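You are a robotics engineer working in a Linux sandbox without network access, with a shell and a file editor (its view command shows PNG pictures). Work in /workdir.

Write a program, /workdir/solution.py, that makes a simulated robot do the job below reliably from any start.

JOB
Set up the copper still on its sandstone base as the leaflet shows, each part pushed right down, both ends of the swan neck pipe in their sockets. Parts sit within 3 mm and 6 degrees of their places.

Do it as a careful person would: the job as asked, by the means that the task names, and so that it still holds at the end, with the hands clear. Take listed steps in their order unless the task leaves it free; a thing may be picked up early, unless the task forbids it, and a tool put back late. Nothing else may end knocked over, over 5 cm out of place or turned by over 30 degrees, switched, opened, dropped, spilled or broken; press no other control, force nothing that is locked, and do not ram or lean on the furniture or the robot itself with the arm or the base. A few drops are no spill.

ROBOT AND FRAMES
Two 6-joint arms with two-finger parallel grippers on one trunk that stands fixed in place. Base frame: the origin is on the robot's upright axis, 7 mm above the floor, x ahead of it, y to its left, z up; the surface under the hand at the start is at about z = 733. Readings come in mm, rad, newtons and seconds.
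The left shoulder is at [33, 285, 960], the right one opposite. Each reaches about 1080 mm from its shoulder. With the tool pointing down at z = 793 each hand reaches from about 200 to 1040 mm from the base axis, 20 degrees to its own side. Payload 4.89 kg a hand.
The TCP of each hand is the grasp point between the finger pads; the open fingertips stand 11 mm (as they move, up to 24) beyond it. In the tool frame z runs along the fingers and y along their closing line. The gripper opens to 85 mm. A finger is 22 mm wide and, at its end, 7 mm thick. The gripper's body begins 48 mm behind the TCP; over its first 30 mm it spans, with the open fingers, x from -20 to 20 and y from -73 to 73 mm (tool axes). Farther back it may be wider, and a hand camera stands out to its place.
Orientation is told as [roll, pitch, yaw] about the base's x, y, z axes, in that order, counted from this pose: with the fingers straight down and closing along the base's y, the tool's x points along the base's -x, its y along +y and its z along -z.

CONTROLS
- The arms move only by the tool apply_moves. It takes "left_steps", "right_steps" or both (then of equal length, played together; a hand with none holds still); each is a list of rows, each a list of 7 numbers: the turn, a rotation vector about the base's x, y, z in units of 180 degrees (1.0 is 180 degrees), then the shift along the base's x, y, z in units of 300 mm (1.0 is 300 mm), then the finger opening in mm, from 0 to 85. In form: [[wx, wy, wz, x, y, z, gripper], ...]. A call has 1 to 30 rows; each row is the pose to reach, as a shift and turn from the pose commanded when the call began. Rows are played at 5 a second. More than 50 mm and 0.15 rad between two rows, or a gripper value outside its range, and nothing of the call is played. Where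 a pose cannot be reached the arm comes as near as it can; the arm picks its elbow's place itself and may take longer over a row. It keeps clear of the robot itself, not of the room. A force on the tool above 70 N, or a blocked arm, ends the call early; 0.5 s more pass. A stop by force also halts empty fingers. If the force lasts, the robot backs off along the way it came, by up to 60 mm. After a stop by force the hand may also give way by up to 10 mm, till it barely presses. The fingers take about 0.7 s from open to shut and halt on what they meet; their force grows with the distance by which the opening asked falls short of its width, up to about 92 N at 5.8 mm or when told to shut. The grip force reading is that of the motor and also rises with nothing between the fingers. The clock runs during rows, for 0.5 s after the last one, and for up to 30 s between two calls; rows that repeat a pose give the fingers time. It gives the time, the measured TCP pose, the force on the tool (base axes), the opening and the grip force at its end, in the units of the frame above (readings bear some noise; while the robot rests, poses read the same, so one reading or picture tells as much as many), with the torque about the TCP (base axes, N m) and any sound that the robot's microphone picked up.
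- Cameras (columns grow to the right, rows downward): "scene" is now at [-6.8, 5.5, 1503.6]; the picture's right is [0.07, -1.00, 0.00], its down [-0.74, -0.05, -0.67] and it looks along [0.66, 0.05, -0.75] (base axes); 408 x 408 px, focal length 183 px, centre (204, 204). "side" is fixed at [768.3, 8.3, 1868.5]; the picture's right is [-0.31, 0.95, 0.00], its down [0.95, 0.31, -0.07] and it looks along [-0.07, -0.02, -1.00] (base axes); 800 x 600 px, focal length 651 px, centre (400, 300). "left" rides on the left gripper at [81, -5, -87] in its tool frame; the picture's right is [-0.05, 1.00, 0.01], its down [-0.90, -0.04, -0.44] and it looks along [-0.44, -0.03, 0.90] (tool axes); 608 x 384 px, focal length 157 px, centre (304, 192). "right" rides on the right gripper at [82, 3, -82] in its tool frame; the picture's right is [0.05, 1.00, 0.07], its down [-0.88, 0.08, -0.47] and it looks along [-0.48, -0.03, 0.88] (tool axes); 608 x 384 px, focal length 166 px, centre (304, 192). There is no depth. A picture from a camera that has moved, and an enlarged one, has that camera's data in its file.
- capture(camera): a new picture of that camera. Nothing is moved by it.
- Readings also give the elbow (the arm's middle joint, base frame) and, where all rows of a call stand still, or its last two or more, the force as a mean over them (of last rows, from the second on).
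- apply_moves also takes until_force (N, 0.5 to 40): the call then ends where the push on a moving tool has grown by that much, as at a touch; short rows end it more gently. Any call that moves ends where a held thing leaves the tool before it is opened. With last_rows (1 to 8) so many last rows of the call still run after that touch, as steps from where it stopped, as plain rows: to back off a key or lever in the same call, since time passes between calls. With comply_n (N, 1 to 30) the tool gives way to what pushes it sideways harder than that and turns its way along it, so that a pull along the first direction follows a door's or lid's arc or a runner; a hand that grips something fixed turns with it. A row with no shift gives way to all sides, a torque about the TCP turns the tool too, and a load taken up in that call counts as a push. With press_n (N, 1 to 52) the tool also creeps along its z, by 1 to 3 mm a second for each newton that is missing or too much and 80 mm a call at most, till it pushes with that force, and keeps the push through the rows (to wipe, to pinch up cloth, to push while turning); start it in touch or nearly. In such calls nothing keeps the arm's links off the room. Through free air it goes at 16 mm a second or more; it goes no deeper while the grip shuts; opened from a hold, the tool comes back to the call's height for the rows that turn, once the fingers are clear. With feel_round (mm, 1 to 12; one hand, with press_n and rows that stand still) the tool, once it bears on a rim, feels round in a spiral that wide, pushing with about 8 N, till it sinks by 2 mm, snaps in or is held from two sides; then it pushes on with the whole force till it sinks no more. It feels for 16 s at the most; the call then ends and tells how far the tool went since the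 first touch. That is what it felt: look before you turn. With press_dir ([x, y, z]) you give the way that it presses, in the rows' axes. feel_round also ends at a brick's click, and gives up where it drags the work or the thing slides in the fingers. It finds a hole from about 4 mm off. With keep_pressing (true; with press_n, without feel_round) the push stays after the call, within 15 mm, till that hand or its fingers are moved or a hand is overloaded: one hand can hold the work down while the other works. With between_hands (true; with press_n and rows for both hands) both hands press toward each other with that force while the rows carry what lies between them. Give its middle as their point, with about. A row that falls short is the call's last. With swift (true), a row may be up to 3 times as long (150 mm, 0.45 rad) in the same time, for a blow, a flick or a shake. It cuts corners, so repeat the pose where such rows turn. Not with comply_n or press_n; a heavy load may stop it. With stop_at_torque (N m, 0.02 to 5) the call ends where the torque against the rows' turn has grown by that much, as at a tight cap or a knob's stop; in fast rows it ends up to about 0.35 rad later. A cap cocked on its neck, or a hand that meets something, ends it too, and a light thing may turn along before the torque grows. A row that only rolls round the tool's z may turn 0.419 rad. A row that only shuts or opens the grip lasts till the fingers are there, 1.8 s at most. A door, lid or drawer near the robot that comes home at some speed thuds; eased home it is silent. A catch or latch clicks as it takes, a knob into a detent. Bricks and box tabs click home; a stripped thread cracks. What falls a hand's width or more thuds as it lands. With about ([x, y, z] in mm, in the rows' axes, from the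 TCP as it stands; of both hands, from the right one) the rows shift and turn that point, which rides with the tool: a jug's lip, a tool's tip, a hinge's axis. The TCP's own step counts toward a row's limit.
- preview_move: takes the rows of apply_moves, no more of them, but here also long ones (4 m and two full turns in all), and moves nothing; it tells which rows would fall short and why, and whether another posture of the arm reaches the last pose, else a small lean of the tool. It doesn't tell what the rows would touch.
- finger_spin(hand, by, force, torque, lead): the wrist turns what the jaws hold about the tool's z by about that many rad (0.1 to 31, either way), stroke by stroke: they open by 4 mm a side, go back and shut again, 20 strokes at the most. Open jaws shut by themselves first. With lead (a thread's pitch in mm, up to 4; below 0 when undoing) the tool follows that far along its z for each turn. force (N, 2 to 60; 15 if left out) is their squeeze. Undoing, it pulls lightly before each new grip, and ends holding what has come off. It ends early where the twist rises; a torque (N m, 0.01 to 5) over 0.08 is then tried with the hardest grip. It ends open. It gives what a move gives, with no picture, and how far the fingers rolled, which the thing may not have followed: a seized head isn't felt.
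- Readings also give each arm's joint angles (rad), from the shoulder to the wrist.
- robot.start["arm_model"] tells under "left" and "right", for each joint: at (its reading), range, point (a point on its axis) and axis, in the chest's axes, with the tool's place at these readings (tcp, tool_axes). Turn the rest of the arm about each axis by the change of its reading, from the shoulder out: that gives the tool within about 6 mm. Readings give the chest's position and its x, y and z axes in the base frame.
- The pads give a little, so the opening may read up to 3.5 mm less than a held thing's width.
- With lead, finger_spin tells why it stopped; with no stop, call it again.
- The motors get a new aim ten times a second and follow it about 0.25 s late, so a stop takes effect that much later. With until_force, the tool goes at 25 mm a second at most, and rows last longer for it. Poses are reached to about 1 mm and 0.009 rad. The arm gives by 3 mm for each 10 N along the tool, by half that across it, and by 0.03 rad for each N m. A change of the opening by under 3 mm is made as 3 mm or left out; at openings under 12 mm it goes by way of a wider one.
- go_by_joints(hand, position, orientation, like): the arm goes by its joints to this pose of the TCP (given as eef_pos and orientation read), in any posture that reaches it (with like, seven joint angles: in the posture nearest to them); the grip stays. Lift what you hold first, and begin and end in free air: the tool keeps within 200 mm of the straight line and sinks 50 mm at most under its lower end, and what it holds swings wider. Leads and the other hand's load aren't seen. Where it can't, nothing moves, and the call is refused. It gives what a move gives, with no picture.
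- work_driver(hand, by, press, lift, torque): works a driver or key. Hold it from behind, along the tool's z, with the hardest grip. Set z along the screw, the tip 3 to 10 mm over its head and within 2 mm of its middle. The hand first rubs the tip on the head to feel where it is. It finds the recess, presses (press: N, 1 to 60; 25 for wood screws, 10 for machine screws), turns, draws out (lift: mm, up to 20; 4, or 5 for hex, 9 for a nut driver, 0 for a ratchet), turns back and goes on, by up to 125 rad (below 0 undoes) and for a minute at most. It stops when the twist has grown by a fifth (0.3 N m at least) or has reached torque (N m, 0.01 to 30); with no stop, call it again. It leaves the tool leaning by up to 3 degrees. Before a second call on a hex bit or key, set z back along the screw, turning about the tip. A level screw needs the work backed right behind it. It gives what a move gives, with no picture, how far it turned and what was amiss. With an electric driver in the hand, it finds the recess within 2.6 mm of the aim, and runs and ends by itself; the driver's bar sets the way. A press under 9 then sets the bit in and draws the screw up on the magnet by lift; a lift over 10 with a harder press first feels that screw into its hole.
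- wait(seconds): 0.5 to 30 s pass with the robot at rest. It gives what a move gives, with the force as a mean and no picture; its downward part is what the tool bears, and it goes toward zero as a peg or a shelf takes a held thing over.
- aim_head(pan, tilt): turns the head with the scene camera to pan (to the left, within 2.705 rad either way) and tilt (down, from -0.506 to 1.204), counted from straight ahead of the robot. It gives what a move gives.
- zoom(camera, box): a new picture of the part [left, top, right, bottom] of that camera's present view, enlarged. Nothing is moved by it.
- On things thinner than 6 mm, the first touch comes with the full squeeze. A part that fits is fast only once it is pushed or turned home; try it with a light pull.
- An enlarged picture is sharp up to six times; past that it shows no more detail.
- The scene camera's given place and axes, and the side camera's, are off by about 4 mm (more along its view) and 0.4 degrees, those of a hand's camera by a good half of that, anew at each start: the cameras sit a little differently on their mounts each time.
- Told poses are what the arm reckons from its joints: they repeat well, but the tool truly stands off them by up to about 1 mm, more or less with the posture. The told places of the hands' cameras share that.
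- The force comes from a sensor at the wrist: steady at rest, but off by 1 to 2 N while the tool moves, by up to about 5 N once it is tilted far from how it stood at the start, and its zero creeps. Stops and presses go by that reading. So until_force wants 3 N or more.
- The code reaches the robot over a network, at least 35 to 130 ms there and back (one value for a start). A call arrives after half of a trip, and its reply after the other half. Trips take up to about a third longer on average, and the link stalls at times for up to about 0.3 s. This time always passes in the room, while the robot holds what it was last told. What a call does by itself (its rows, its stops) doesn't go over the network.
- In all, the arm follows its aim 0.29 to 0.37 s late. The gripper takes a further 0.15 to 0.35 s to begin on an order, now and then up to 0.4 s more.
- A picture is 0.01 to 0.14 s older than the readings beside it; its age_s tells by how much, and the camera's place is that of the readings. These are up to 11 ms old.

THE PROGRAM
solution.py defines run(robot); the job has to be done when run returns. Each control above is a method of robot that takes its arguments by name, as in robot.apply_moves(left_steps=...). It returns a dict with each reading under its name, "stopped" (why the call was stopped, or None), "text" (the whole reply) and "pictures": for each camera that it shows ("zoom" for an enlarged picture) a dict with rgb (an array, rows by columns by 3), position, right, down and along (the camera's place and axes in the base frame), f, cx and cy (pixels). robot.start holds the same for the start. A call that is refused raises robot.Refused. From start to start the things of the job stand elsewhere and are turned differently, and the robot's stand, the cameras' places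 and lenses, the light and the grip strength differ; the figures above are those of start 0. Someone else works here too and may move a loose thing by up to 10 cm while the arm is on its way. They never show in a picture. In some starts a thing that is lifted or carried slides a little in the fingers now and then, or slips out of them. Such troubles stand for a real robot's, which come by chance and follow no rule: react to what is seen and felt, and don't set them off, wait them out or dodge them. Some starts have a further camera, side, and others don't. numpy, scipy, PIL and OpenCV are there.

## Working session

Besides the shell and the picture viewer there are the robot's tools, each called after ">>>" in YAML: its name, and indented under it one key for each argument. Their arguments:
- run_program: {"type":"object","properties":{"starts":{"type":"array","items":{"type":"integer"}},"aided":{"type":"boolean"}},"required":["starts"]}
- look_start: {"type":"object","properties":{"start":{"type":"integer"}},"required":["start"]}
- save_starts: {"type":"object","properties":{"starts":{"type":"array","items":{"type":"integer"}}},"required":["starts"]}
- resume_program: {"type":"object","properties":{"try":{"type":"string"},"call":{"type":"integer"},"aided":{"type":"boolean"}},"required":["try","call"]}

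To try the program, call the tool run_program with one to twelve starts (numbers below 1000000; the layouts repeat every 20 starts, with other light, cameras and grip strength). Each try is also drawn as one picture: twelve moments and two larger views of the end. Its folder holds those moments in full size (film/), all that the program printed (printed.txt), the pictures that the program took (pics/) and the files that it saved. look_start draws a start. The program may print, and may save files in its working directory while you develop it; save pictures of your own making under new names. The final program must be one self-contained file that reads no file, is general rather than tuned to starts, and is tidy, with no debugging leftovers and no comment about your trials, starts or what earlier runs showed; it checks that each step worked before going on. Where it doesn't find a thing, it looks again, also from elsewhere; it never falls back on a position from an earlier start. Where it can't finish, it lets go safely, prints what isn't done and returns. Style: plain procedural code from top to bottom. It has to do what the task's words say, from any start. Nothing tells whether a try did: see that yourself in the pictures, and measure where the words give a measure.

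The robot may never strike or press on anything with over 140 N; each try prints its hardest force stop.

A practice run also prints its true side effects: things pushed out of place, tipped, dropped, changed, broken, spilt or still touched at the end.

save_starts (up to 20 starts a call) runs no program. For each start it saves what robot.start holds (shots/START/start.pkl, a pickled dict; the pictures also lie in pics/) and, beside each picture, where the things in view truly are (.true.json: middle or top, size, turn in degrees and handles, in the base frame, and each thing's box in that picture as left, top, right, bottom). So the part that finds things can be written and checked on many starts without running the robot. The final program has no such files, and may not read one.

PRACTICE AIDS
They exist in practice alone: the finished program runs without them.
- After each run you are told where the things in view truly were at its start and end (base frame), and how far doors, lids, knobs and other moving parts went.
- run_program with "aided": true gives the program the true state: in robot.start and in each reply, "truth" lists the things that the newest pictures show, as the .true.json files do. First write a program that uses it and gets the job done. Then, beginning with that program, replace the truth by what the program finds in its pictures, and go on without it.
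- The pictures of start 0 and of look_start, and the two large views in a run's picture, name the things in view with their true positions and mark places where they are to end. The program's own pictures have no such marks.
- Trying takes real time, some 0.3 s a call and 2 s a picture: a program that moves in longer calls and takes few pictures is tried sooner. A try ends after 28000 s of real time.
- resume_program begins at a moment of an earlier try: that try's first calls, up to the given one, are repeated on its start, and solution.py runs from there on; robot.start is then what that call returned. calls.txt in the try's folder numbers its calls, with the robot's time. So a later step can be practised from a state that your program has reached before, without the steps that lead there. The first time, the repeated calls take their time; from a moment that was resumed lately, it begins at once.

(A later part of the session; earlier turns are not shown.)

```bash
cd /workdir && cat src/a_head.py src/g_move.py src/h_look.py
```

```text
"""Sets up the copper still in the order of its leaflet.

Every thing has a small mesh (mm, at scale 1). Its outline is searched for in the pictures and then
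fitted to their edges. Poses are 4 x 4 matrices in the base frame.
"""
import cv2
import numpy as np
from scipy.spatial import cKDTree
from scipy.spatial.transform import Rotation


# ---------------------------------------------------------------- poses

def make_pose(place, yaw=0.0):
    pose = np.eye(4)
    pose[:3, :3] = turn([0, 0, yaw])
    pose[:3, 3] = place
    return pose


def turn(vector):
    return Rotation.from_rotvec(vector).as_matrix()


def turn_between(a, b):
    return Rotation.from_matrix(b[:3, :3] @ a[:3, :3].T).as_rotvec()


def apply(pose, points):
    return np.asarray(points, float) @ pose[:3, :3].T + pose[:3, 3]


def yaw_of(pose):
    """Heading of a thing or of a tool that points down; both have their y to the left at zero."""
    return np.arctan2(-pose[0, 1], pose[1, 1])


def tilt_of(pose):
    return np.arccos(np.clip(pose[2, 2], -1, 1))


def wrap(angle):
    return (angle + np.pi) % (2 * np.pi) - np.pi


def unit(vectors):
    return vectors / (np.linalg.norm(vectors, axis=-1, keepdims=True) + 1e-12)


def nudge(pose, shift=(0, 0, 0), about=(0, 0, 0)):
    """The pose shifted along and turned about its own axes."""
    change = make_pose(shift)
    change[:3, :3] = turn(about)
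    return pose @ change


def raised(pose, height):
    return make_pose([0, 0, height]) @ pose


def at_height(pose, height):
    return raised(pose, height - pose[2, 3])


def distance(a, b):
    return np.linalg.norm(a[:3, 3] - b[:3, 3])


def alike(a, b):
    return distance(a, b) < 15 and np.linalg.norm(turn_between(a, b)) < 0.3


def tool_pose(place, yaw):
    """The tool pointing straight down."""
    return make_pose(place, yaw) @ np.diag([-1.0, 1.0, -1.0, 1.0])



# ---------------------------------------------------------------- moving

def note(job, reply):
    """Takes over the readings of a reply."""
    for name, hand in job["hands"].items():
        about = Rotation.from_euler("xyz", reply[name + "_orientation"]).as_rotvec()
        hand["tool"] = nudge(np.eye(4), reply[name + "_eef_pos"], about) @ tool_pose([0, 0, 0], 0)
        hand["width"], hand["force"] = reply[name + "_width"], reply[name + "_force"]


def play(job, hand, poses, **options):
    """Plays poses as rows, counted from the hand's aim (the pose last commanded). Tells why it stopped, if it did."""
    for first in range(0, len(poses), 22):
        start, batch = hand["aim"], poses[first:first + 22]
        rows = [[*turn_between(start, pose) / np.pi, *(pose - start)[:3, 3] / 300, hand["opening"]] for pose in batch]
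        reply = job["robot"].apply_moves(**{hand["name"] + "_steps": np.array(rows).tolist()}, **options)
        note(job, reply)
        hand["aim"] = batch[-1]
        if reply["stopped"]:
            return reply["stopped"]
    return None


def go(job, hand, poses):
    """Moves through free air and checks that the hand got there."""
    stopped = play(job, hand, poses)
    error = np.linalg.inv(hand["aim"]) @ hand["tool"]
    off = np.linalg.norm(error[:3, 3])
    share = 1.0 if stopped or off > 2 else 0.4
    hand["aim"] = nudge(hand["aim"], share * error[:3, 3], share * turn_between(np.eye(4), error))
    if stopped or off > 10:
        raise RuntimeError(stopped or f"the {hand['name']} hand fell short")


def travel(job, hand, goal):
    go(job, hand, route(job, hand, goal))


def ease(job, hand, goal, step=12):
    go(job, hand, line(hand["aim"], goal, step))


def come_down(job, hand, goal):
    """Goes to a pose in a tight place, from straight above."""
    way = route(job, hand, goal)
    go(job, hand, way + line(way[-1], goal, 22))


def lower(job, hand, height, force, step):
    """Goes straight down until the TCP is at height or meets that force. Tells whether it met it."""
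    stopped = play(job, hand, line(hand["aim"], at_height(hand["aim"], height), step), until_force=force)
    if stopped:
        hand["aim"] = at_height(hand["aim"], hand["tool"][2, 3])
    return bool(stopped)


def stir(job, hand, force):
    """Presses down lightly while it spirals out by 3 mm and back, so that a part on a rim finds its way in."""
    shares = np.arange(1, 31) / 30
    shifts = 3 * np.minimum(shares / 0.7, (1 - shares) / 0.3) * np.exp(7.5j * np.pi * shares)
    poses = [make_pose([shift.real, shift.imag, 0]) @ hand["aim"] for shift in shifts]
    play(job, hand, poses, press_n=force, press_dir=[0, 0, -1])
    hand["aim"] = hand["tool"]


def set_fingers(job, hand, opening):
    hand["opening"] = opening
    play(job, hand, [hand["aim"]] * 3)


def park(job, hand):
    """Takes a hand out of the other's way and out of the head's view."""
    goal = tool_pose([440, 560 * hand["side"], 1120], 0)
    if distance(hand["aim"], goal) > 10:
        travel(job, hand, goal)


def make_way(job, hand):
    for other in job["hands"].values():
        if other is not hand:
            park(job, other)


# ---------------------------------------------------------------- looking

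def finger_faces(opening):
    """What the gripper hides from a camera, in the tool frame."""
    tip, pad = finger_reach(opening), opening / 2
    finger = [(pad + 7, 11.5, 7.3, tip - 40, tip + 0.5), (pad + 18, 15, 15, -45, tip - 35),
              (pad + 22, 20, 22, -80, -36)]
    fingers = [box(0, side * y, *size) for y, *size in finger for side in (1, -1)]
    return np.concatenate([box(0, 0, 20, 40, -80, -53), *fingers])


def enlarged(job, name, camera, points, margin):
    """An enlarged view of these points and margin mm around them."""
    size = np.array(camera["rgb"].shape[1::-1])
    around = points[::7, None] + margin * np.r_[camera["pose"][:3, :2].T, -camera["pose"][:3, :2].T]
    pixels = np.clip(project(camera, around), 0, size)
    low, high = pixels.min((0, 1)), pixels.max((0, 1))
    half = size / 2 * max(((high - low) / size).max(), 0.17)
    middle = np.clip((low + high) / 2, half, size - half)
    frame = np.r_[middle - half, middle + half].round().astype(int).tolist()
    return make_view(job["robot"].zoom(camera=name, box=frame)["pictures"]["zoom"])


def look(job, hand, points, margin):
    """A close view of these points by a hand's camera."""
    camera = dict(hand["lens"], pose=hand["tool"] @ hand["mount"])
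    view = enlarged(job, hand["name"], camera, points, margin)
    return dict(view, pose=camera["pose"], tool=hand["tool"], cover=apply(hand["tool"], finger_faces(hand["width"])))


def head_close_up(job, hand, points):
    """A close view, by the head's camera, of these points near a hand."""
    view = enlarged(job, "scene", job["head"], points, 25)
    return dict(view, cover=apply(hand["tool"], finger_faces(hand["width"])))


def head_picture(job):
    """A sharp picture of the whole table, joined from six enlarged ones."""
    make_way(job, None)
    centre = job["head"]["centre"] + 0.5
    side = 2 * int(min(0.265 * job["head"]["f"], centre[0] / 3))
    left, top = int(centre[0] - 1.5 * side), int(centre[1] - side)
    tiles = [[job["robot"].zoom(camera="scene", box=[x, y, x + side, y + side])["pictures"]["zoom"]
              for x in range(left, left + 3 * side, side)] for y in (top, top + side)]
    return dict(tiles[0][0], rgb=np.vstack([np.hstack([tile["rgb"] for tile in row]) for row in tiles]))


def viewpoint(job, hand, target, height, spin=0.0, lean=0.0, aside=0.0):
    """A clear tool pose within reach from which the camera looks down on target, or None."""
    x, y, _ = target - shoulder_of(hand)
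    room = obstacles(job, hand["holds"])
    for more in (0, 0.15, 0.3, 0.45, -0.2):
        upright = nudge(make_pose(target, np.arctan2(y, x)), about=[0, -lean - more, 0])
        tool = nudge(upright @ tool_pose([0, 0, height], spin), [-45, aside, 0])
        tool[2, 3] = clear_height(job, room, hand, tool)
        if strain(hand, tool) < 1.5:
            return tool
    return None


def covered(job, view, *shown):
    """The view with all other known things counted among what hides those shown."""
    faces = [apply(pose, SHAPES[name]["faces"] * scale) for name, (pose, scale) in job["things"].items()
             if name not in (*shown, "leaflet") and in_picture(view, project(view, spots_of(job, name))).any()]
    return dict(view, cover=np.concatenate([view["cover"], *faces]))


def riders_of(job, name):
    """The things that go along when this one is moved."""
    return {"base": job["seated"], "holder": ["pipe"] * job["pipe in holder"]}.get(name, [])


def put(job, name, pose):
    """Notes where a thing now is, and with it those that ride on it."""
    things, scale = job["things"], job["scale"]
    for rider in riders_of(job, name):
        if name == "holder":
            things[rider] = (raised(pose, 14 * scale), scale)
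        else:
            things[rider] = (pose @ np.linalg.inv(things[name][0]) @ things[rider][0], things[rider][1])
    things[name] = (pose, things[name][1] if name in things else scale)


def is_round(name):
    return name in PARTS and PARTS[name]["yaw"] is None


def middle_of(job, name):
    pose, scale = job["things"][name]
    return apply(pose, extent(SHAPES[name])[0] * scale)


def over_table(job, name, pose):
    """How high over the table the lowest point of a thing is at this pose."""
    return apply(pose, SHAPES[name]["faces"] * job["scale"])[..., 2].min() - job["table"]


def standing_poses(job, name, place):
    yaws = np.radians([0] if is_round(name) else range(0, 360, 6))
    return [make_pose([*place[:2], job["table"]], yaw) for yaw in yaws]


def lying_poses(job, name, place, tilt):
    """A part on the table at this tilt (degrees), in steps all the way round."""
    about = np.radians([tilt, 0, 0] if name == "pipe" else [0, tilt, 0])
    pose = nudge(nudge(np.eye(4), about=about), -extent(SHAPES[name])[0] * job["scale"])
    pose = raised(pose, -over_table(job, name, pose))
    return [make_pose([*place[:2], 0], yaw) @ pose for yaw in np.radians(range(0, 360, 15 if is_round(name) else 6))]


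def settled(job, view, name, pose):
    """A fallen part's pose, moved along the line of sight onto the table or the base, if it is about that high."""
    ray = pose[:3, 3] - view["pose"][:3, 3]
    x, y, _ = apply(np.linalg.inv(job["things"]["base"][0]) @ pose, extent(SHAPES[name])[0]) / job["scale"]
    high = over_table(job, name, pose) - (20 * job["scale"] if abs(x) < 135 and abs(y) < 75 else 0)
    if high < 0.04 * np.linalg.norm(ray):
        pose = make_pose(-high * ray / ray[2]) @ pose
    if is_round(name):
        pose = nudge(pose, about=[0, 0, np.arctan2(pose[2, 1], pose[2, 0])])
    return pose


def with_riders(job, view, name, found):
    """A finding judged anew, with the things that ride on the one found counted among what hides it there."""
    if found[1] is None or not riders_of(job, name):
        return found
    trial = dict(job, things=dict(job["things"]))
    put(trial, name, found[1])
    return track(covered(trial, view, name), SHAPES[name], found[1], job["scale"], STANDING, 2)


def refind(job, view, name, span):
    """Looks for a thing where it was and then within span of that. Notes its pose and tells whether it was found."""
    shape, scale, group = SHAPES[name], job["scale"], (name, *riders_of(job, name))
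    bare, freedom = covered(job, view, *group), ANY_POSE if name in job["fallen"] else STANDING
    found, place = best_of([]), [700, 0]
    if name in job["things"]:
        pose, place = job["things"][name][0], middle_of(job, name)
        found = track(covered(job, view, name), shape, pose, scale, freedom, 2)
        if found[0] < SURE:
            found = best_of([found, with_riders(job, view, name, search(bare, shape, [pose], scale, 24, 2, freedom))])
    if span and found[0] < SURE:
        poses = standing_poses(job, name, place)
        if name in job["fallen"]:
            poses += [pose for tilt in PARTS[name]["tilts"] for pose in lying_poses(job, name, place, tilt)]
        taken = [middle_of(job, other) for other in job["things"] if other not in group]
        found = best_of([found, with_riders(job, view, name, find(bare, shape, poses, scale, span, freedom, 8, taken))])
    if found[0] < LIKELY:
        return False
    put(job, name, settled(job, view, name, found[1]) if name in job["fallen"] else found[1])
    return True


def find_leaflet(job, picture):
    """Finds the leaflet by its rim, with the print painted over."""
    paper = (likeness(make_view(picture)["hsv"], "paper") > 0.5).astype(np.uint8)
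    rgb = picture["rgb"].copy()
    for contour in cv2.findContours(paper, cv2.RETR_EXTERNAL, cv2.CHAIN_APPROX_SIMPLE)[0]:
        cv2.fillConvexPoly(rgb, cv2.convexHull(contour), (255, 250, 235))
    view, poses = make_view(dict(picture, rgb=rgb)), standing_poses(job, "leaflet", [700, 0])[10:21]
    score, pose, scale = best_of(find(view, SHAPES["leaflet"], poses, size, 750, ANY_SIZE, 3) for size in SIZES)
    if score > 0.4:
        job["things"]["leaflet"] = (pose, scale)


def views_from_above(job):
    """Yields views of the table, piece by piece, from the hands' cameras."""
    for hand in job["hands"].values():
        make_way(job, hand)
        for x, y in ((480, 340), (480, 90), (820, 90), (820, 340)):
            target = np.array([x, y * hand["side"], job["table"]])
            tool = viewpoint(job, hand, target, 400)
            if tool is not None and not hand["holds"]:
                travel(job, hand, tool)
                yield look(job, hand, target[None], 280)


def find_base(job, view):
    poses = standing_poses(job, "base", [700, 0])
    score, pose, scale = best_of(find(view, SHAPES["base"], poses, size, 750, ANY_SIZE, 3) for size in SIZES)
    if score > LIKELY:
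        job["things"]["base"], job["scale"] = (pose, scale), scale
    return score > LIKELY


def adjust(job, hand, views, height_known):
    """Adjusts the base's pose and size and the camera's mount until the views agree. Gives the poorest match."""
    (pose, scale), shape, mount = job["things"]["base"], SHAPES["base"], hand["mount"]
    height, size = (0.1, 0.0005) if height_known else (20, 0.1)
    stiffness = 1 / np.r_[20, 20, height, 1e-6, 1e-6, 0.3, size, [2] * 3, [0.003] * 3, [0.2] * 3 * len(views)] ** 2
    gone = np.zeros(len(stiffness))
    for reach in np.geomspace(8, 0.5, 14):
        matrix, pull = np.diag(stiffness), -stiffness * gone
        for number, view in enumerate(views):
            own = slice(13 + 3 * number, 16 + 3 * number)
            view["pose"] = make_pose(gone[own]) @ view["tool"] @ mount
            points, gradient, offsets, weights = edge_equations(view, shape, pose, scale, reach, 400)
            rows = np.zeros((len(points), len(gone)))
            rows[:, :7] = motion_rows(pose, points, gradient)
            rows[:, 7:13] = -motion_rows(view["pose"], points, gradient)[:, :6]
            rows[:, own] = -gradient
            matrix += rows.T @ (rows * weights[:, None])
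            pull += rows.T @ (weights * offsets)
        step = np.linalg.solve(matrix, pull)
        gone += step
        pose, scale = nudge(pose, step[:3], step[3:6]), scale * (1 + step[6])
        mount = nudge(mount, step[7:10], step[10:13])
    return min(match(view, shape, pose, scale) for view in views), pose, scale, mount


def calibrate(job, hand, height_known):
    """Looks at the base from four sides to learn its size, the table's height and how the camera sits on the hand."""
    make_way(job, hand)
    for _ in range(3):
        views = []
        for stance in ((1.4, 0, 60), (0, 0.55, -90), (0, 0.55, 90), (-1.4, 0, -60)):
            tool = viewpoint(job, hand, apply(job["things"]["base"][0], [0, 0, 20]), 165, *stance)
            if tool is not None:
                travel(job, hand, tool)
                views.append(look(job, hand, spots_of(job, "base"), 25))
                if not refind(job, views[-1], "base", 0):
                    refind(job, look(job, hand, spots_of(job, "base"), 130), "base", 150)
        if len(views) >= 3:
            score, pose, scale, mount = adjust(job, hand, views, height_known)
            if score > LIKELY:
                job["things"]["base"], job["scale"], job["table"], hand["mount"] = (pose, scale), scale, pose[2, 3], mount
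                return
    raise RuntimeError(f"the {hand['name']} camera's views of the base don't agree")


def survey(job, view, names):
    """Finds the named things anywhere on the table: in this view, and those that it doesn't show from above."""
    missing = [name for name in names if not refind(job, view, name, 750)]
    for view in views_from_above(job) if missing else []:
        missing = [name for name in missing if not refind(job, view, name, 750)]
        if not missing:
            break
    return missing


def head_view(job, picture):
    """The head's view, shifted to agree with the hands on where the base is."""
    view, base = make_view(picture), job["things"]["base"][0]
    score, pose, _ = search(covered(job, view, "base"), SHAPES["base"], [base], job["scale"], 30, 2, STANDING)
    if score > LIKELY:
        view["pose"] = make_pose((base - pose)[:3, 3]) @ view["pose"]
    return view


def learn_scene(job):
    """Finds the base, calibrates both hands on it, and finds the rest."""
    picture = head_picture(job)
    find_leaflet(job, picture)
    if not find_base(job, make_view(picture)) and not any(find_base(job, view) for view in views_from_above(job)):
        raise RuntimeError("the base is nowhere to be seen")
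    for number, hand in enumerate(job["hands"].values()):
        calibrate(job, hand, number > 0)
    find_leaflet(job, picture)
    names = ["holder", "pot", "cooler", "dome", "column", "burner", "stove", "bracket", "flask"]
    survey(job, head_view(job, picture), names)
```

>>> run_program:
  starts: [140,141,142,143,144,145,146,147,148,149,150,151]

```text
start 140: the program ran to its end; ended at 413 s after 224 calls; force stops 0; side effects: none; picture: runs/016_start140/film.png
truly, at the start (base frame, mm): sandstone still base middle [615.0, 51.0, 791.0], turned 13.0 degrees; brass spirit burner middle [683.0, 312.0, 753.0], turned -31.0 degrees; iron stove drum middle [677.0, -326.0, 761.0], turned 131.0 degrees; copper still pot middle [496.0, 308.0, 769.0], turned -66.0 degrees; brass herb column middle [837.0, 294.0, 753.0], turned 11.0 degrees; copper onion dome middle [752.0, -299.0, 762.0], turned -13.0 degrees; blue scent flask middle [845.0, 122.0, 763.0], turned 152.0 degrees; iron ring bracket middle [670.0, -196.0, 745.0], turned 115.0 degrees; copper cooler drum middle [841.0, -130.0, 776.0], turned -4.0 degrees; copper swan neck pipe middle [851.0, -318.0, 794.0], turned -82.0 degrees; pipe holder middle [851.0, -318.0, 771.0], turned -82.0 degrees
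truly, at the end (base frame, mm): sandstone still base middle [615.0, 51.0, 791.0], turned 13.0 degrees; brass spirit burner middle [548.0, 34.0, 772.0], turned -64.0 degrees; iron stove drum middle [548.0, 34.0, 780.0], turned 165.0 degrees; copper still pot middle [549.0, 34.0, 837.0], turned -79.0 degrees; brass herb column middle [550.0, 35.0, 885.0], turned -15.0 degrees; copper onion dome middle [550.0, 34.0, 924.0], turned 18.0 degrees; blue scent flask middle [687.0, 67.0, 782.0], turned -63.0 degrees; iron ring bracket middle [683.0, 83.0, 831.0], turned 13.0 degrees; copper cooler drum middle [688.0, 67.0, 858.0], turned 23.0 degrees; copper swan neck pipe middle [619.0, 49.0, 937.0], turned 12.0 degrees
195.1 dome Trouble: the column doesn't show in its seat.
412.6 pipe The still is set up.
cpu 44

start 141: the program ran to its end; ended at 456 s after 279 calls; force stops 0; side effects: none; picture: runs/016_start141/film.png
truly, at the start (base frame, mm): sandstone still base middle [635.0, -2.0, 800.0], turned -76.0 degrees; brass spirit burner middle [554.0, -371.0, 763.0], turned -168.0 degrees; iron stove drum middle [561.0, 223.0, 771.0], turned -82.0 degrees; copper still pot middle [570.0, 414.0, 779.0], turned -95.0 degrees; brass herb column middle [780.0, 122.0, 763.0], turned -11.0 degrees; copper onion dome middle [843.0, -28.0, 772.0], turned 35.0 degrees; blue scent flask middle [479.0, 232.0, 773.0], turned -130.0 degrees; iron ring bracket middle [560.0, -249.0, 756.0], turned 87.0 degrees; copper cooler drum middle [510.0, -98.0, 785.0], turned -2.0 degrees; copper swan neck pipe middle [670.0, -301.0, 803.0], turned -103.0 degrees; pipe holder middle [670.0, -302.0, 781.0], turned -103.0 degrees
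truly, at the end (base frame, mm): sandstone still base middle [635.0, -2.0, 800.0], turned -76.0 degrees; brass spirit burner middle [619.0, 62.0, 782.0], turned -125.0 degrees; iron stove drum middle [619.0, 62.0, 790.0], turned -99.0 degrees; copper still pot middle [619.0, 62.0, 844.0], turned -132.0 degrees; brass herb column middle [619.0, 62.0, 890.0], turned -18.0 degrees; copper onion dome middle [619.0, 62.0, 927.0], turned 47.0 degrees; blue scent flask middle [652.0, -70.0, 792.0], turned 147.0 degrees; iron ring bracket middle [666.0, -67.0, 838.0], turned -76.0 degrees; copper cooler drum middle [510.0, -98.0, 785.0], turned -2.0 degrees; copper swan neck pipe middle [670.0, -301.0, 803.0], turned -103.0 degrees
282.3 bracket Trouble: the bracket stops 28 mm short of its seat.
301.9 bracket Trouble: the bracket stops 27 mm short of its seat.
321.3 bracket Trouble: the bracket stops 27 mm short of its seat.
368.0 cooler Trouble: the cooler is not where it was.
377.9 cooler Trouble: the cooler is not where it was.
387.3 cooler Trouble: the cooler is not where it was.
396.5 cooler Trouble: the cooler is not where it was.
405.8 cooler Trouble: the cooler is not where it was.
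415.0 cooler Trouble: the cooler is not where it was.
424.3 cooler Trouble: the cooler is not where it was.
433.6 cooler Trouble: the cooler is not where it was.
442.9 cooler Trouble: the cooler is not where it was.
452.1 cooler Trouble: the cooler is not where it was.
452.1 cooler Stopped: the cooler won't go in.
456.0 cooler Not done: cooler, pipe
cpu 58

start 142: the program ran to its end; ended at 342 s after 197 calls; force stops 0; side effects: none; picture: runs/016_start142/film.png
truly, at the start (base frame, mm): sandstone still base middle [663.0, 31.0, 796.0], turned 166.0 degrees; brass spirit burner middle [454.0, -10.0, 754.0], turned -142.0 degrees; iron stove drum middle [793.0, 314.0, 762.0], turned 143.0 degrees; copper still pot middle [613.0, 486.0, 772.0], turned -59.0 degrees; brass herb column middle [411.0, 181.0, 754.0], turned -88.0 degrees; copper onion dome middle [674.0, -202.0, 763.0], turned -155.0 degrees; blue scent flask middle [525.0, 262.0, 764.0], turned 34.0 degrees; iron ring bracket middle [586.0, -363.0, 745.0], turned 35.0 degrees; copper cooler drum middle [459.0, -205.0, 779.0], turned 68.0 degrees; copper swan neck pipe middle [813.0, -240.0, 799.0], turned -98.0 degrees; pipe holder middle [813.0, -240.0, 774.0], turned -98.0 degrees
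truly, at the end (base frame, mm): sandstone still base middle [663.0, 31.0, 796.0], turned 166.0 degrees; brass spirit burner middle [737.0, 13.0, 775.0], turned -153.0 degrees; iron stove drum middle [736.0, 13.0, 784.0], turned 125.0 degrees; copper still pot middle [737.0, 13.0, 846.0], turned -97.0 degrees; brass herb column middle [737.0, 13.0, 897.0], turned -105.0 degrees; copper onion dome middle [737.0, 13.0, 940.0], turned -93.0 degrees; blue scent flask middle [585.0, 51.0, 786.0], turned -23.0 degrees; iron ring bracket middle [582.0, 34.0, 839.0], turned 166.0 degrees; copper cooler drum middle [586.0, 51.0, 869.0], turned 91.0 degrees; copper swan neck pipe middle [662.0, 33.0, 954.0], turned 165.0 degrees
88.3 stove Trouble: the stove is not between the fingers.
341.6 pipe The still is set up.
cpu 43

start 143: the program ran to its end; ended at 377 s after 258 calls; force stops 0; side effects: none; picture: runs/016_start143/film.png
truly, at the start (base frame, mm): sandstone still base middle [698.0, -29.0, 810.0], turned -95.0 degrees; brass spirit burner middle [826.0, -46.0, 769.0], turned 164.0 degrees; iron stove drum middle [686.0, -300.0, 777.0], turned -14.0 degrees; copper still pot middle [611.0, 262.0, 787.0], turned -85.0 degrees; brass herb column middle [596.0, 172.0, 769.0], turned -76.0 degrees; copper onion dome middle [856.0, 99.0, 778.0], turned -86.0 degrees; blue scent flask middle [463.0, -12.0, 779.0], turned -148.0 degrees; iron ring bracket middle [510.0, -150.0, 760.0], turned -7.0 degrees; copper cooler drum middle [503.0, -287.0, 794.0], turned -137.0 degrees; copper swan neck pipe middle [808.0, -337.0, 813.0], turned -111.0 degrees; leaflet middle [1004.0, 216.0, 878.0], turned -85.0 degrees; pipe holder middle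 [808.0, -337.0, 788.0], turned -111.0 degrees
truly, at the end (base frame, mm): sandstone still base middle [698.0, -29.0, 810.0], turned -95.0 degrees; brass spirit burner middle [705.0, 45.0, 790.0], turned 169.0 degrees; iron stove drum middle [705.0, 45.0, 798.0], turned 7.0 degrees; copper still pot middle [705.0, 45.0, 860.0], turned -101.0 degrees; brass herb column middle [704.0, 46.0, 911.0], turned -80.0 degrees; copper onion dome middle [704.0, 45.0, 953.0], turned -92.0 degrees; blue scent flask middle [692.0, -108.0, 801.0], turned 130.0 degrees; iron ring bracket middle [709.0, -110.0, 853.0], turned -95.0 degrees; copper cooler drum middle [690.0, -108.0, 883.0], turned -118.0 degrees; copper swan neck pipe middle [695.0, -31.0, 968.0], turned -96.0 degrees
57.1 burner Trouble: the burner is not between the fingers.
270.6 cooler Trouble: the cooler is not where it was.
277.0 cooler Trouble: the cooler is not where it was.
283.5 cooler Trouble: the cooler is not where it was.
289.9 cooler Trouble: the cooler is not where it was.
296.4 cooler Trouble: the cooler is not where it was.
302.7 cooler Trouble: the cooler is not where it was.
309.2 cooler Trouble: the cooler is not where it was.
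377.3 pipe The still is set up.
cpu 54

start 144: the program ran to its end; ended at 361 s after 222 calls; force stops 0; side effects: none; picture: runs/016_start144/film.png
truly, at the start (base frame, mm): sandstone still base middle [674.0, 2.0, 793.0], turned -5.0 degrees; brass spirit burner middle [858.0, 279.0, 756.0], turned -122.0 degrees; iron stove drum middle [631.0, 324.0, 764.0], turned 5.0 degrees; copper still pot middle [535.0, 289.0, 772.0], turned 57.0 degrees; brass herb column middle [760.0, 249.0, 756.0], turned -160.0 degrees; copper onion dome middle [716.0, -174.0, 765.0], turned -1.0 degrees; blue scent flask middle [524.0, -291.0, 766.0], turned 146.0 degrees; iron ring bracket middle [962.0, -128.0, 749.0], turned 50.0 degrees; copper cooler drum middle [639.0, -241.0, 779.0], turned 119.0 degrees; copper swan neck pipe middle [786.0, -217.0, 796.0], turned -99.0 degrees; pipe holder middle [786.0, -217.0, 774.0], turned -99.0 degrees
truly, at the end (base frame, mm): sandstone still base middle [675.0, 2.0, 793.0], turned -5.0 degrees; brass spirit burner middle [610.0, 7.0, 775.0], turned -157.0 degrees; iron stove drum middle [609.0, 7.0, 783.0], turned -27.0 degrees; copper still pot middle [610.0, 7.0, 837.0], turned 38.0 degrees; brass herb column middle [610.0, 7.0, 882.0], turned 178.0 degrees; copper onion dome middle [611.0, 7.0, 920.0], turned 23.0 degrees; blue scent flask middle [745.0, -4.0, 785.0], turned -159.0 degrees; iron ring bracket middle [962.0, -128.0, 749.0], turned 50.0 degrees; copper cooler drum middle [639.0, -241.0, 779.0], turned 119.0 degrees; copper swan neck pipe middle [786.0, -217.0, 796.0], turned -99.0 degrees
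208.9 flask Trouble: the flask is not between the fingers.
244.7 bracket Trouble: the bracket is not where it was.
256.6 bracket Trouble: the bracket is not where it was.
268.6 bracket Trouble: the bracket is not where it was.
281.0 bracket Trouble: the bracket is not where it was.
293.1 bracket Trouble: the bracket is not where it was.
305.9 bracket Trouble: the bracket is not where it was.
318.9 bracket Trouble: the bracket is not where it was.
330.9 bracket Trouble: the bracket is not where it was.
343.0 bracket Trouble: the bracket is not where it was.
355.3 bracket Trouble: the bracket is not where it was.
355.3 bracket Stopped: the bracket won't go in.
361.4 bracket Not done: bracket, cooler, pipe
cpu 72

start 145: the program ran to its end; ended at 374 s after 216 calls; force stops 0; side effects: none; picture: runs/016_start145/film.png
truly, at the start (base frame, mm): sandstone still base middle [718.0, -103.0, 800.0], turned -82.0 degrees; brass spirit burner middle [782.0, 230.0, 762.0], turned 146.0 degrees; iron stove drum middle [881.0, -190.0, 770.0], turned -174.0 degrees; copper still pot middle [688.0, -455.0, 779.0], turned -26.0 degrees; brass herb column middle [807.0, 70.0, 762.0], turned -114.0 degrees; copper onion dome middle [499.0, 288.0, 771.0], turned -95.0 degrees; blue scent flask middle [576.0, -203.0, 772.0], turned 113.0 degrees; iron ring bracket middle [644.0, -368.0, 755.0], turned 174.0 degrees; copper cooler drum middle [576.0, 69.0, 785.0], turned -27.0 degrees; copper swan neck pipe middle [833.0, -383.0, 803.0], turned -50.0 degrees; pipe holder middle [833.0, -383.0, 780.0], turned -50.0 degrees
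truly, at the end (base frame, mm): sandstone still base middle [718.0, -103.0, 800.0], turned -82.0 degrees; brass spirit burner middle [708.0, -37.0, 782.0], turned 138.0 degrees; iron stove drum middle [708.0, -37.0, 789.0], turned -163.0 degrees; copper still pot middle [709.0, -37.0, 845.0], turned 7.0 degrees; brass herb column middle [709.0, -37.0, 891.0], turned -130.0 degrees; copper onion dome middle [708.0, -37.0, 929.0], turned -116.0 degrees; blue scent flask middle [728.0, -174.0, 791.0], turned 68.0 degrees; iron ring bracket middle [743.0, -172.0, 838.0], turned -82.0 degrees; copper cooler drum middle [727.0, -174.0, 865.0], turned -48.0 degrees; copper swan neck pipe middle [716.0, -105.0, 942.0], turned -83.0 degrees
72.5 burner Trouble: stopped in row 6 (left hand): the held thing left the tool; the co
374.4 pipe The still is set up.
cpu 51

start 146: the program ran to its end; ended at 344 s after 188 calls; force stops 0; side effects: none; picture: runs/016_start146/film.png
truly, at the start (base frame, mm): sandstone still base middle [784.0, -88.0, 812.0], turned -83.0 degrees; brass spirit burner middle [559.0, -84.0, 771.0], turned -1.0 degrees; iron stove drum middle [655.0, -238.0, 779.0], turned 30.0 degrees; copper still pot middle [610.0, -339.0, 789.0], turned 22.0 degrees; brass herb column middle [716.0, 177.0, 771.0], turned -103.0 degrees; copper onion dome middle [1015.0, -305.0, 780.0], turned -17.0 degrees; blue scent flask middle [622.0, 114.0, 781.0], turned -111.0 degrees; iron ring bracket middle [930.0, -139.0, 762.0], turned -41.0 degrees; copper cooler drum middle [917.0, 91.0, 796.0], turned -2.0 degrees; copper swan neck pipe middle [908.0, -358.0, 816.0], turned -70.0 degrees; pipe holder middle [908.0, -358.0, 791.0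], turned -70.0 degrees
truly, at the end (base frame, mm): sandstone still base middle [784.0, -88.0, 812.0], turned -83.0 degrees; brass spirit burner middle [774.0, -14.0, 792.0], turned 4.0 degrees; iron stove drum middle [774.0, -14.0, 801.0], turned 47.0 degrees; copper still pot middle [773.0, -14.0, 863.0], turned 43.0 degrees; brass herb column middle [774.0, -14.0, 914.0], turned 156.0 degrees; copper onion dome middle [774.0, -13.0, 957.0], turned 24.0 degrees; blue scent flask middle [793.0, -168.0, 803.0], turned -11.0 degrees; iron ring bracket middle [811.0, -165.0, 856.0], turned -83.0 degrees; copper cooler drum middle [793.0, -168.0, 886.0], turned 36.0 degrees; copper swan neck pipe middle [782.0, -91.0, 971.0], turned -84.0 degrees
344.4 pipe The still is set up.
cpu 43

start 147: the program ran to its end; ended at 331 s after 188 calls; force stops 0; side effects: none; picture: runs/016_start147/film.png
truly, at the start (base frame, mm): sandstone still base middle [727.0, 101.0, 800.0], turned -92.0 degrees; brass spirit burner middle [612.0, 61.0, 759.0], turned 101.0 degrees; iron stove drum middle [675.0, 434.0, 768.0], turned 97.0 degrees; copper still pot middle [602.0, 315.0, 777.0], turned -163.0 degrees; brass herb column middle [778.0, -151.0, 759.0], turned 139.0 degrees; copper onion dome middle [893.0, 230.0, 769.0], turned 26.0 degrees; blue scent flask middle [534.0, -345.0, 770.0], turned 149.0 degrees; iron ring bracket middle [651.0, -192.0, 751.0], turned -138.0 degrees; copper cooler drum middle [772.0, 292.0, 784.0], turned 76.0 degrees; copper swan neck pipe middle [957.0, -152.0, 803.0], turned -117.0 degrees
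truly, at the end (base frame, mm): sandstone still base middle [727.0, 101.0, 800.0], turned -92.0 degrees; brass spirit burner middle [730.0, 173.0, 780.0], turned 115.0 degrees; iron stove drum middle [730.0, 174.0, 789.0], turned 72.0 degrees; copper still pot middle [730.0, 174.0, 849.0], turned 178.0 degrees; brass herb column middle [729.0, 174.0, 899.0], turned 166.0 degrees; copper onion dome middle [729.0, 174.0, 941.0], turned 21.0 degrees; blue scent flask middle [725.0, 23.0, 791.0], turned 116.0 degrees; iron ring bracket middle [741.0, 22.0, 842.0], turned -92.0 degrees; copper cooler drum middle [722.0, 22.0, 872.0], turned 31.0 degrees; copper swan neck pipe middle [724.0, 98.0, 955.0], turned -94.0 degrees
331.1 pipe The still is set up.
cpu 40

start 148: the program ran to its end; ended at 334 s after 195 calls; force stops 0; side effects: none; picture: runs/016_start148/film.png
truly, at the start (base frame, mm): sandstone still base middle [605.0, -94.0, 792.0], turned 174.0 degrees; brass spirit burner middle [513.0, -445.0, 751.0], turned -179.0 degrees; iron stove drum middle [861.0, -179.0, 759.0], turned -37.0 degrees; copper still pot middle [549.0, 95.0, 769.0], turned 43.0 degrees; brass herb column middle [685.0, 98.0, 751.0], turned -114.0 degrees; copper onion dome middle [566.0, 220.0, 760.0], turned -179.0 degrees; blue scent flask middle [890.0, 233.0, 762.0], turned -138.0 degrees; iron ring bracket middle [515.0, -290.0, 743.0], turned -150.0 degrees; copper cooler drum middle [698.0, -265.0, 776.0], turned -112.0 degrees; copper swan neck pipe middle [851.0, -377.0, 795.0], turned -137.0 degrees; pipe holder middle [851.0, -377.0, 771.0], turned -137.0 degrees
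truly, at the end (base frame, mm): sandstone still base middle [605.0, -94.0, 792.0], turned 174.0 degrees; brass spirit burner middle [677.0, -100.0, 772.0], turned -134.0 degrees; iron stove drum middle [677.0, -101.0, 780.0], turned -28.0 degrees; copper still pot middle [678.0, -101.0, 841.0], turned 24.0 degrees; brass herb column middle [677.0, -100.0, 891.0], turned -126.0 degrees; copper onion dome middle [678.0, -100.0, 933.0], turned 158.0 degrees; blue scent flask middle [527.0, -85.0, 782.0], turned 175.0 degrees; iron ring bracket middle [525.0, -102.0, 834.0], turned 174.0 degrees; copper cooler drum middle [527.0, -84.0, 863.0], turned -85.0 degrees; copper swan neck pipe middle [602.0, -91.0, 947.0], turned 173.0 degrees
250.4 bracket Trouble: the bracket stops 31 mm short of its seat.
334.1 pipe The still is set up.
cpu 43

start 149: the program ran to its end; ended at 321 s after 188 calls; force stops 0; side effects: none; picture: runs/016_start149/film.png
truly, at the start (base frame, mm): sandstone still base middle [589.0, 243.0, 803.0], turned -121.0 degrees; brass spirit burner middle [828.0, 434.0, 764.0], turned 139.0 degrees; iron stove drum middle [611.0, -207.0, 772.0], turned 166.0 degrees; copper still pot middle [642.0, -42.0, 781.0], turned -152.0 degrees; brass herb column middle [813.0, 134.0, 764.0], turned 58.0 degrees; copper onion dome middle [730.0, 520.0, 773.0], turned 166.0 degrees; blue scent flask middle [866.0, -282.0, 774.0], turned -77.0 degrees; iron ring bracket middle [506.0, -8.0, 756.0], turned -77.0 degrees; copper cooler drum middle [814.0, 250.0, 788.0], turned -74.0 degrees; copper swan neck pipe middle [894.0, -113.0, 806.0], turned -88.0 degrees; pipe holder middle [894.0, -113.0, 783.0], turned -88.0 degrees
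truly, at the end (base frame, mm): sandstone still base middle [588.0, 243.0, 803.0], turned -121.0 degrees; brass spirit burner middle [624.0, 303.0, 784.0], turned 137.0 degrees; iron stove drum middle [624.0, 302.0, 792.0], turned -148.0 degrees; copper still pot middle [625.0, 302.0, 850.0], turned -124.0 degrees; brass herb column middle [624.0, 303.0, 897.0], turned 71.0 degrees; copper onion dome middle [624.0, 302.0, 937.0], turned 153.0 degrees; blue scent flask middle [549.0, 180.0, 794.0], turned -152.0 degrees; iron ring bracket middle [563.0, 172.0, 843.0], turned -121.0 degrees; copper cooler drum middle [548.0, 181.0, 871.0], turned -86.0 degrees; copper swan neck pipe middle [585.0, 243.0, 950.0], turned -123.0 degrees
320.7 pipe The still is set up.
cpu 38

start 150: the program ran to its end; ended at 395 s after 224 calls; force stops 0; side effects: still neck is still touched; picture: runs/016_start150/film.png
truly, at the start (base frame, mm): sandstone still base middle [701.0, 122.0, 805.0], turned -69.0 degrees; brass spirit burner middle [751.0, 485.0, 768.0], turned -53.0 degrees; iron stove drum middle [619.0, -273.0, 776.0], turned -173.0 degrees; copper still pot middle [689.0, -158.0, 784.0], turned 119.0 degrees; brass herb column middle [526.0, -250.0, 768.0], turned 92.0 degrees; copper onion dome middle [743.0, 358.0, 777.0], turned 97.0 degrees; blue scent flask middle [484.0, 129.0, 778.0], turned 148.0 degrees; iron ring bracket middle [575.0, -3.0, 761.0], turned -87.0 degrees; copper cooler drum middle [429.0, 293.0, 790.0], turned 128.0 degrees; copper swan neck pipe middle [916.0, -82.0, 808.0], turned -70.0 degrees; leaflet middle [950.0, 262.0, 887.0], turned -81.0 degrees
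truly, at the end (base frame, mm): sandstone still base middle [701.0, 122.0, 805.0], turned -69.0 degrees; brass spirit burner middle [678.0, 183.0, 787.0], turned -111.0 degrees; iron stove drum middle [678.0, 183.0, 795.0], turned -52.0 degrees; copper still pot middle [677.0, 182.0, 849.0], turned 142.0 degrees; brass herb column middle [678.0, 182.0, 893.0], turned 129.0 degrees; copper onion dome middle [677.0, 182.0, 931.0], turned 82.0 degrees; blue scent flask middle [726.0, 56.0, 796.0], turned 95.0 degrees; iron ring bracket middle [740.0, 62.0, 842.0], turned -69.0 degrees; copper cooler drum middle [726.0, 56.0, 869.0], turned 147.0 degrees; copper swan neck pipe middle [706.0, 131.0, 973.0], turned -77.0 degrees; leaflet middle [950.0, 262.0, 887.0], turned -81.0 degrees; pipe holder middle [916.0, -82.0, 786.0], turned -70.0 degrees
72.9 burner Trouble: stopped in row 4 (left hand): the held thing left the tool; the co
130.8 pot Trouble: the pot is not between the fingers.
355.9 pipe Trouble: the pipe met nothing in its seat.
370.2 pipe Trouble: the pipe met nothing in its seat.
384.3 pipe Trouble: the pipe met nothing in its seat.
385.6 pipe Trouble: the pipe can't be put down as it is held.
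387.0 pipe Trouble: the pipe can't be put down as it is held.
388.3 pipe Trouble: the pipe can't be put down as it is held.
389.6 pipe Trouble: the pipe can't be put down as it is held.
390.9 pipe Trouble: the pipe can't be put down as it is held.
392.3 pipe Trouble: the pipe can't be put down as it is held.
393.6 pipe Trouble: the pipe can't be put down as it is held.
393.6 pipe Stopped: the pipe won't go in.
394.9 pipe Stopped: the pipe can't be put down as it is held.
394.9 pipe Not done: pipe
cpu 52

start 151: the program ran to its end; ended at 444 s after 230 calls; force stops 0; side effects: none; picture: runs/016_start151/film.png
truly, at the start (base frame, mm): sandstone still base middle [643.0, 31.0, 806.0], turned -79.0 degrees; brass spirit burner middle [469.0, 102.0, 764.0], turned -57.0 degrees; iron stove drum middle [684.0, -239.0, 773.0], turned 34.0 degrees; copper still pot middle [645.0, 400.0, 782.0], turned 88.0 degrees; brass herb column middle [786.0, -116.0, 764.0], turned 23.0 degrees; copper onion dome middle [765.0, 165.0, 774.0], turned 74.0 degrees; blue scent flask middle [393.0, -234.0, 775.0], turned 78.0 degrees; iron ring bracket middle [467.0, -49.0, 756.0], turned 161.0 degrees; copper cooler drum middle [599.0, 257.0, 789.0], turned 60.0 degrees; copper swan neck pipe middle [817.0, -268.0, 809.0], turned -88.0 degrees; leaflet middle [962.0, 147.0, 874.0], turned -88.0 degrees; pipe holder middle [817.0, -268.0, 784.0], turned -88.0 degrees
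truly, at the end (base frame, mm): sandstone still base middle [643.0, 31.0, 806.0], turned -79.0 degrees; brass spirit burner middle [629.0, 103.0, 786.0], turned -55.0 degrees; iron stove drum middle [630.0, 104.0, 794.0], turned 57.0 degrees; copper still pot middle [630.0, 103.0, 855.0], turned 66.0 degrees; brass herb column middle [629.0, 104.0, 906.0], turned 39.0 degrees; copper onion dome middle [629.0, 103.0, 948.0], turned 70.0 degrees; blue scent flask middle [658.0, -46.0, 796.0], turned 45.0 degrees; iron ring bracket middle [467.0, -49.0, 756.0], turned 161.0 degrees; copper cooler drum middle [599.0, 257.0, 789.0], turned 60.0 degrees; copper swan neck pipe middle [817.0, -268.0, 809.0], turned -88.0 degrees
153.1 column Trouble: the column is not where it was.
262.5 bracket Trouble: the bracket is not where it was.
281.1 bracket Trouble: the bracket is not where it was.
299.7 bracket Trouble: the bracket is not where it was.
318.2 bracket Trouble: the bracket is not where it was.
336.9 bracket Trouble: the bracket is not where it was.
361.9 bracket Trouble: the bracket is not where it was.
379.3 bracket Trouble: the bracket is not where it was.
398.7 bracket Trouble: the bracket is not where it was.
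418.5 bracket Trouble: the bracket is not where it was.
437.7 bracket Trouble: the bracket is not where it was.
437.7 bracket Stopped: the bracket won't go in.
443.6 bracket Not done: bracket, cooler, pipe
cpu 121
```

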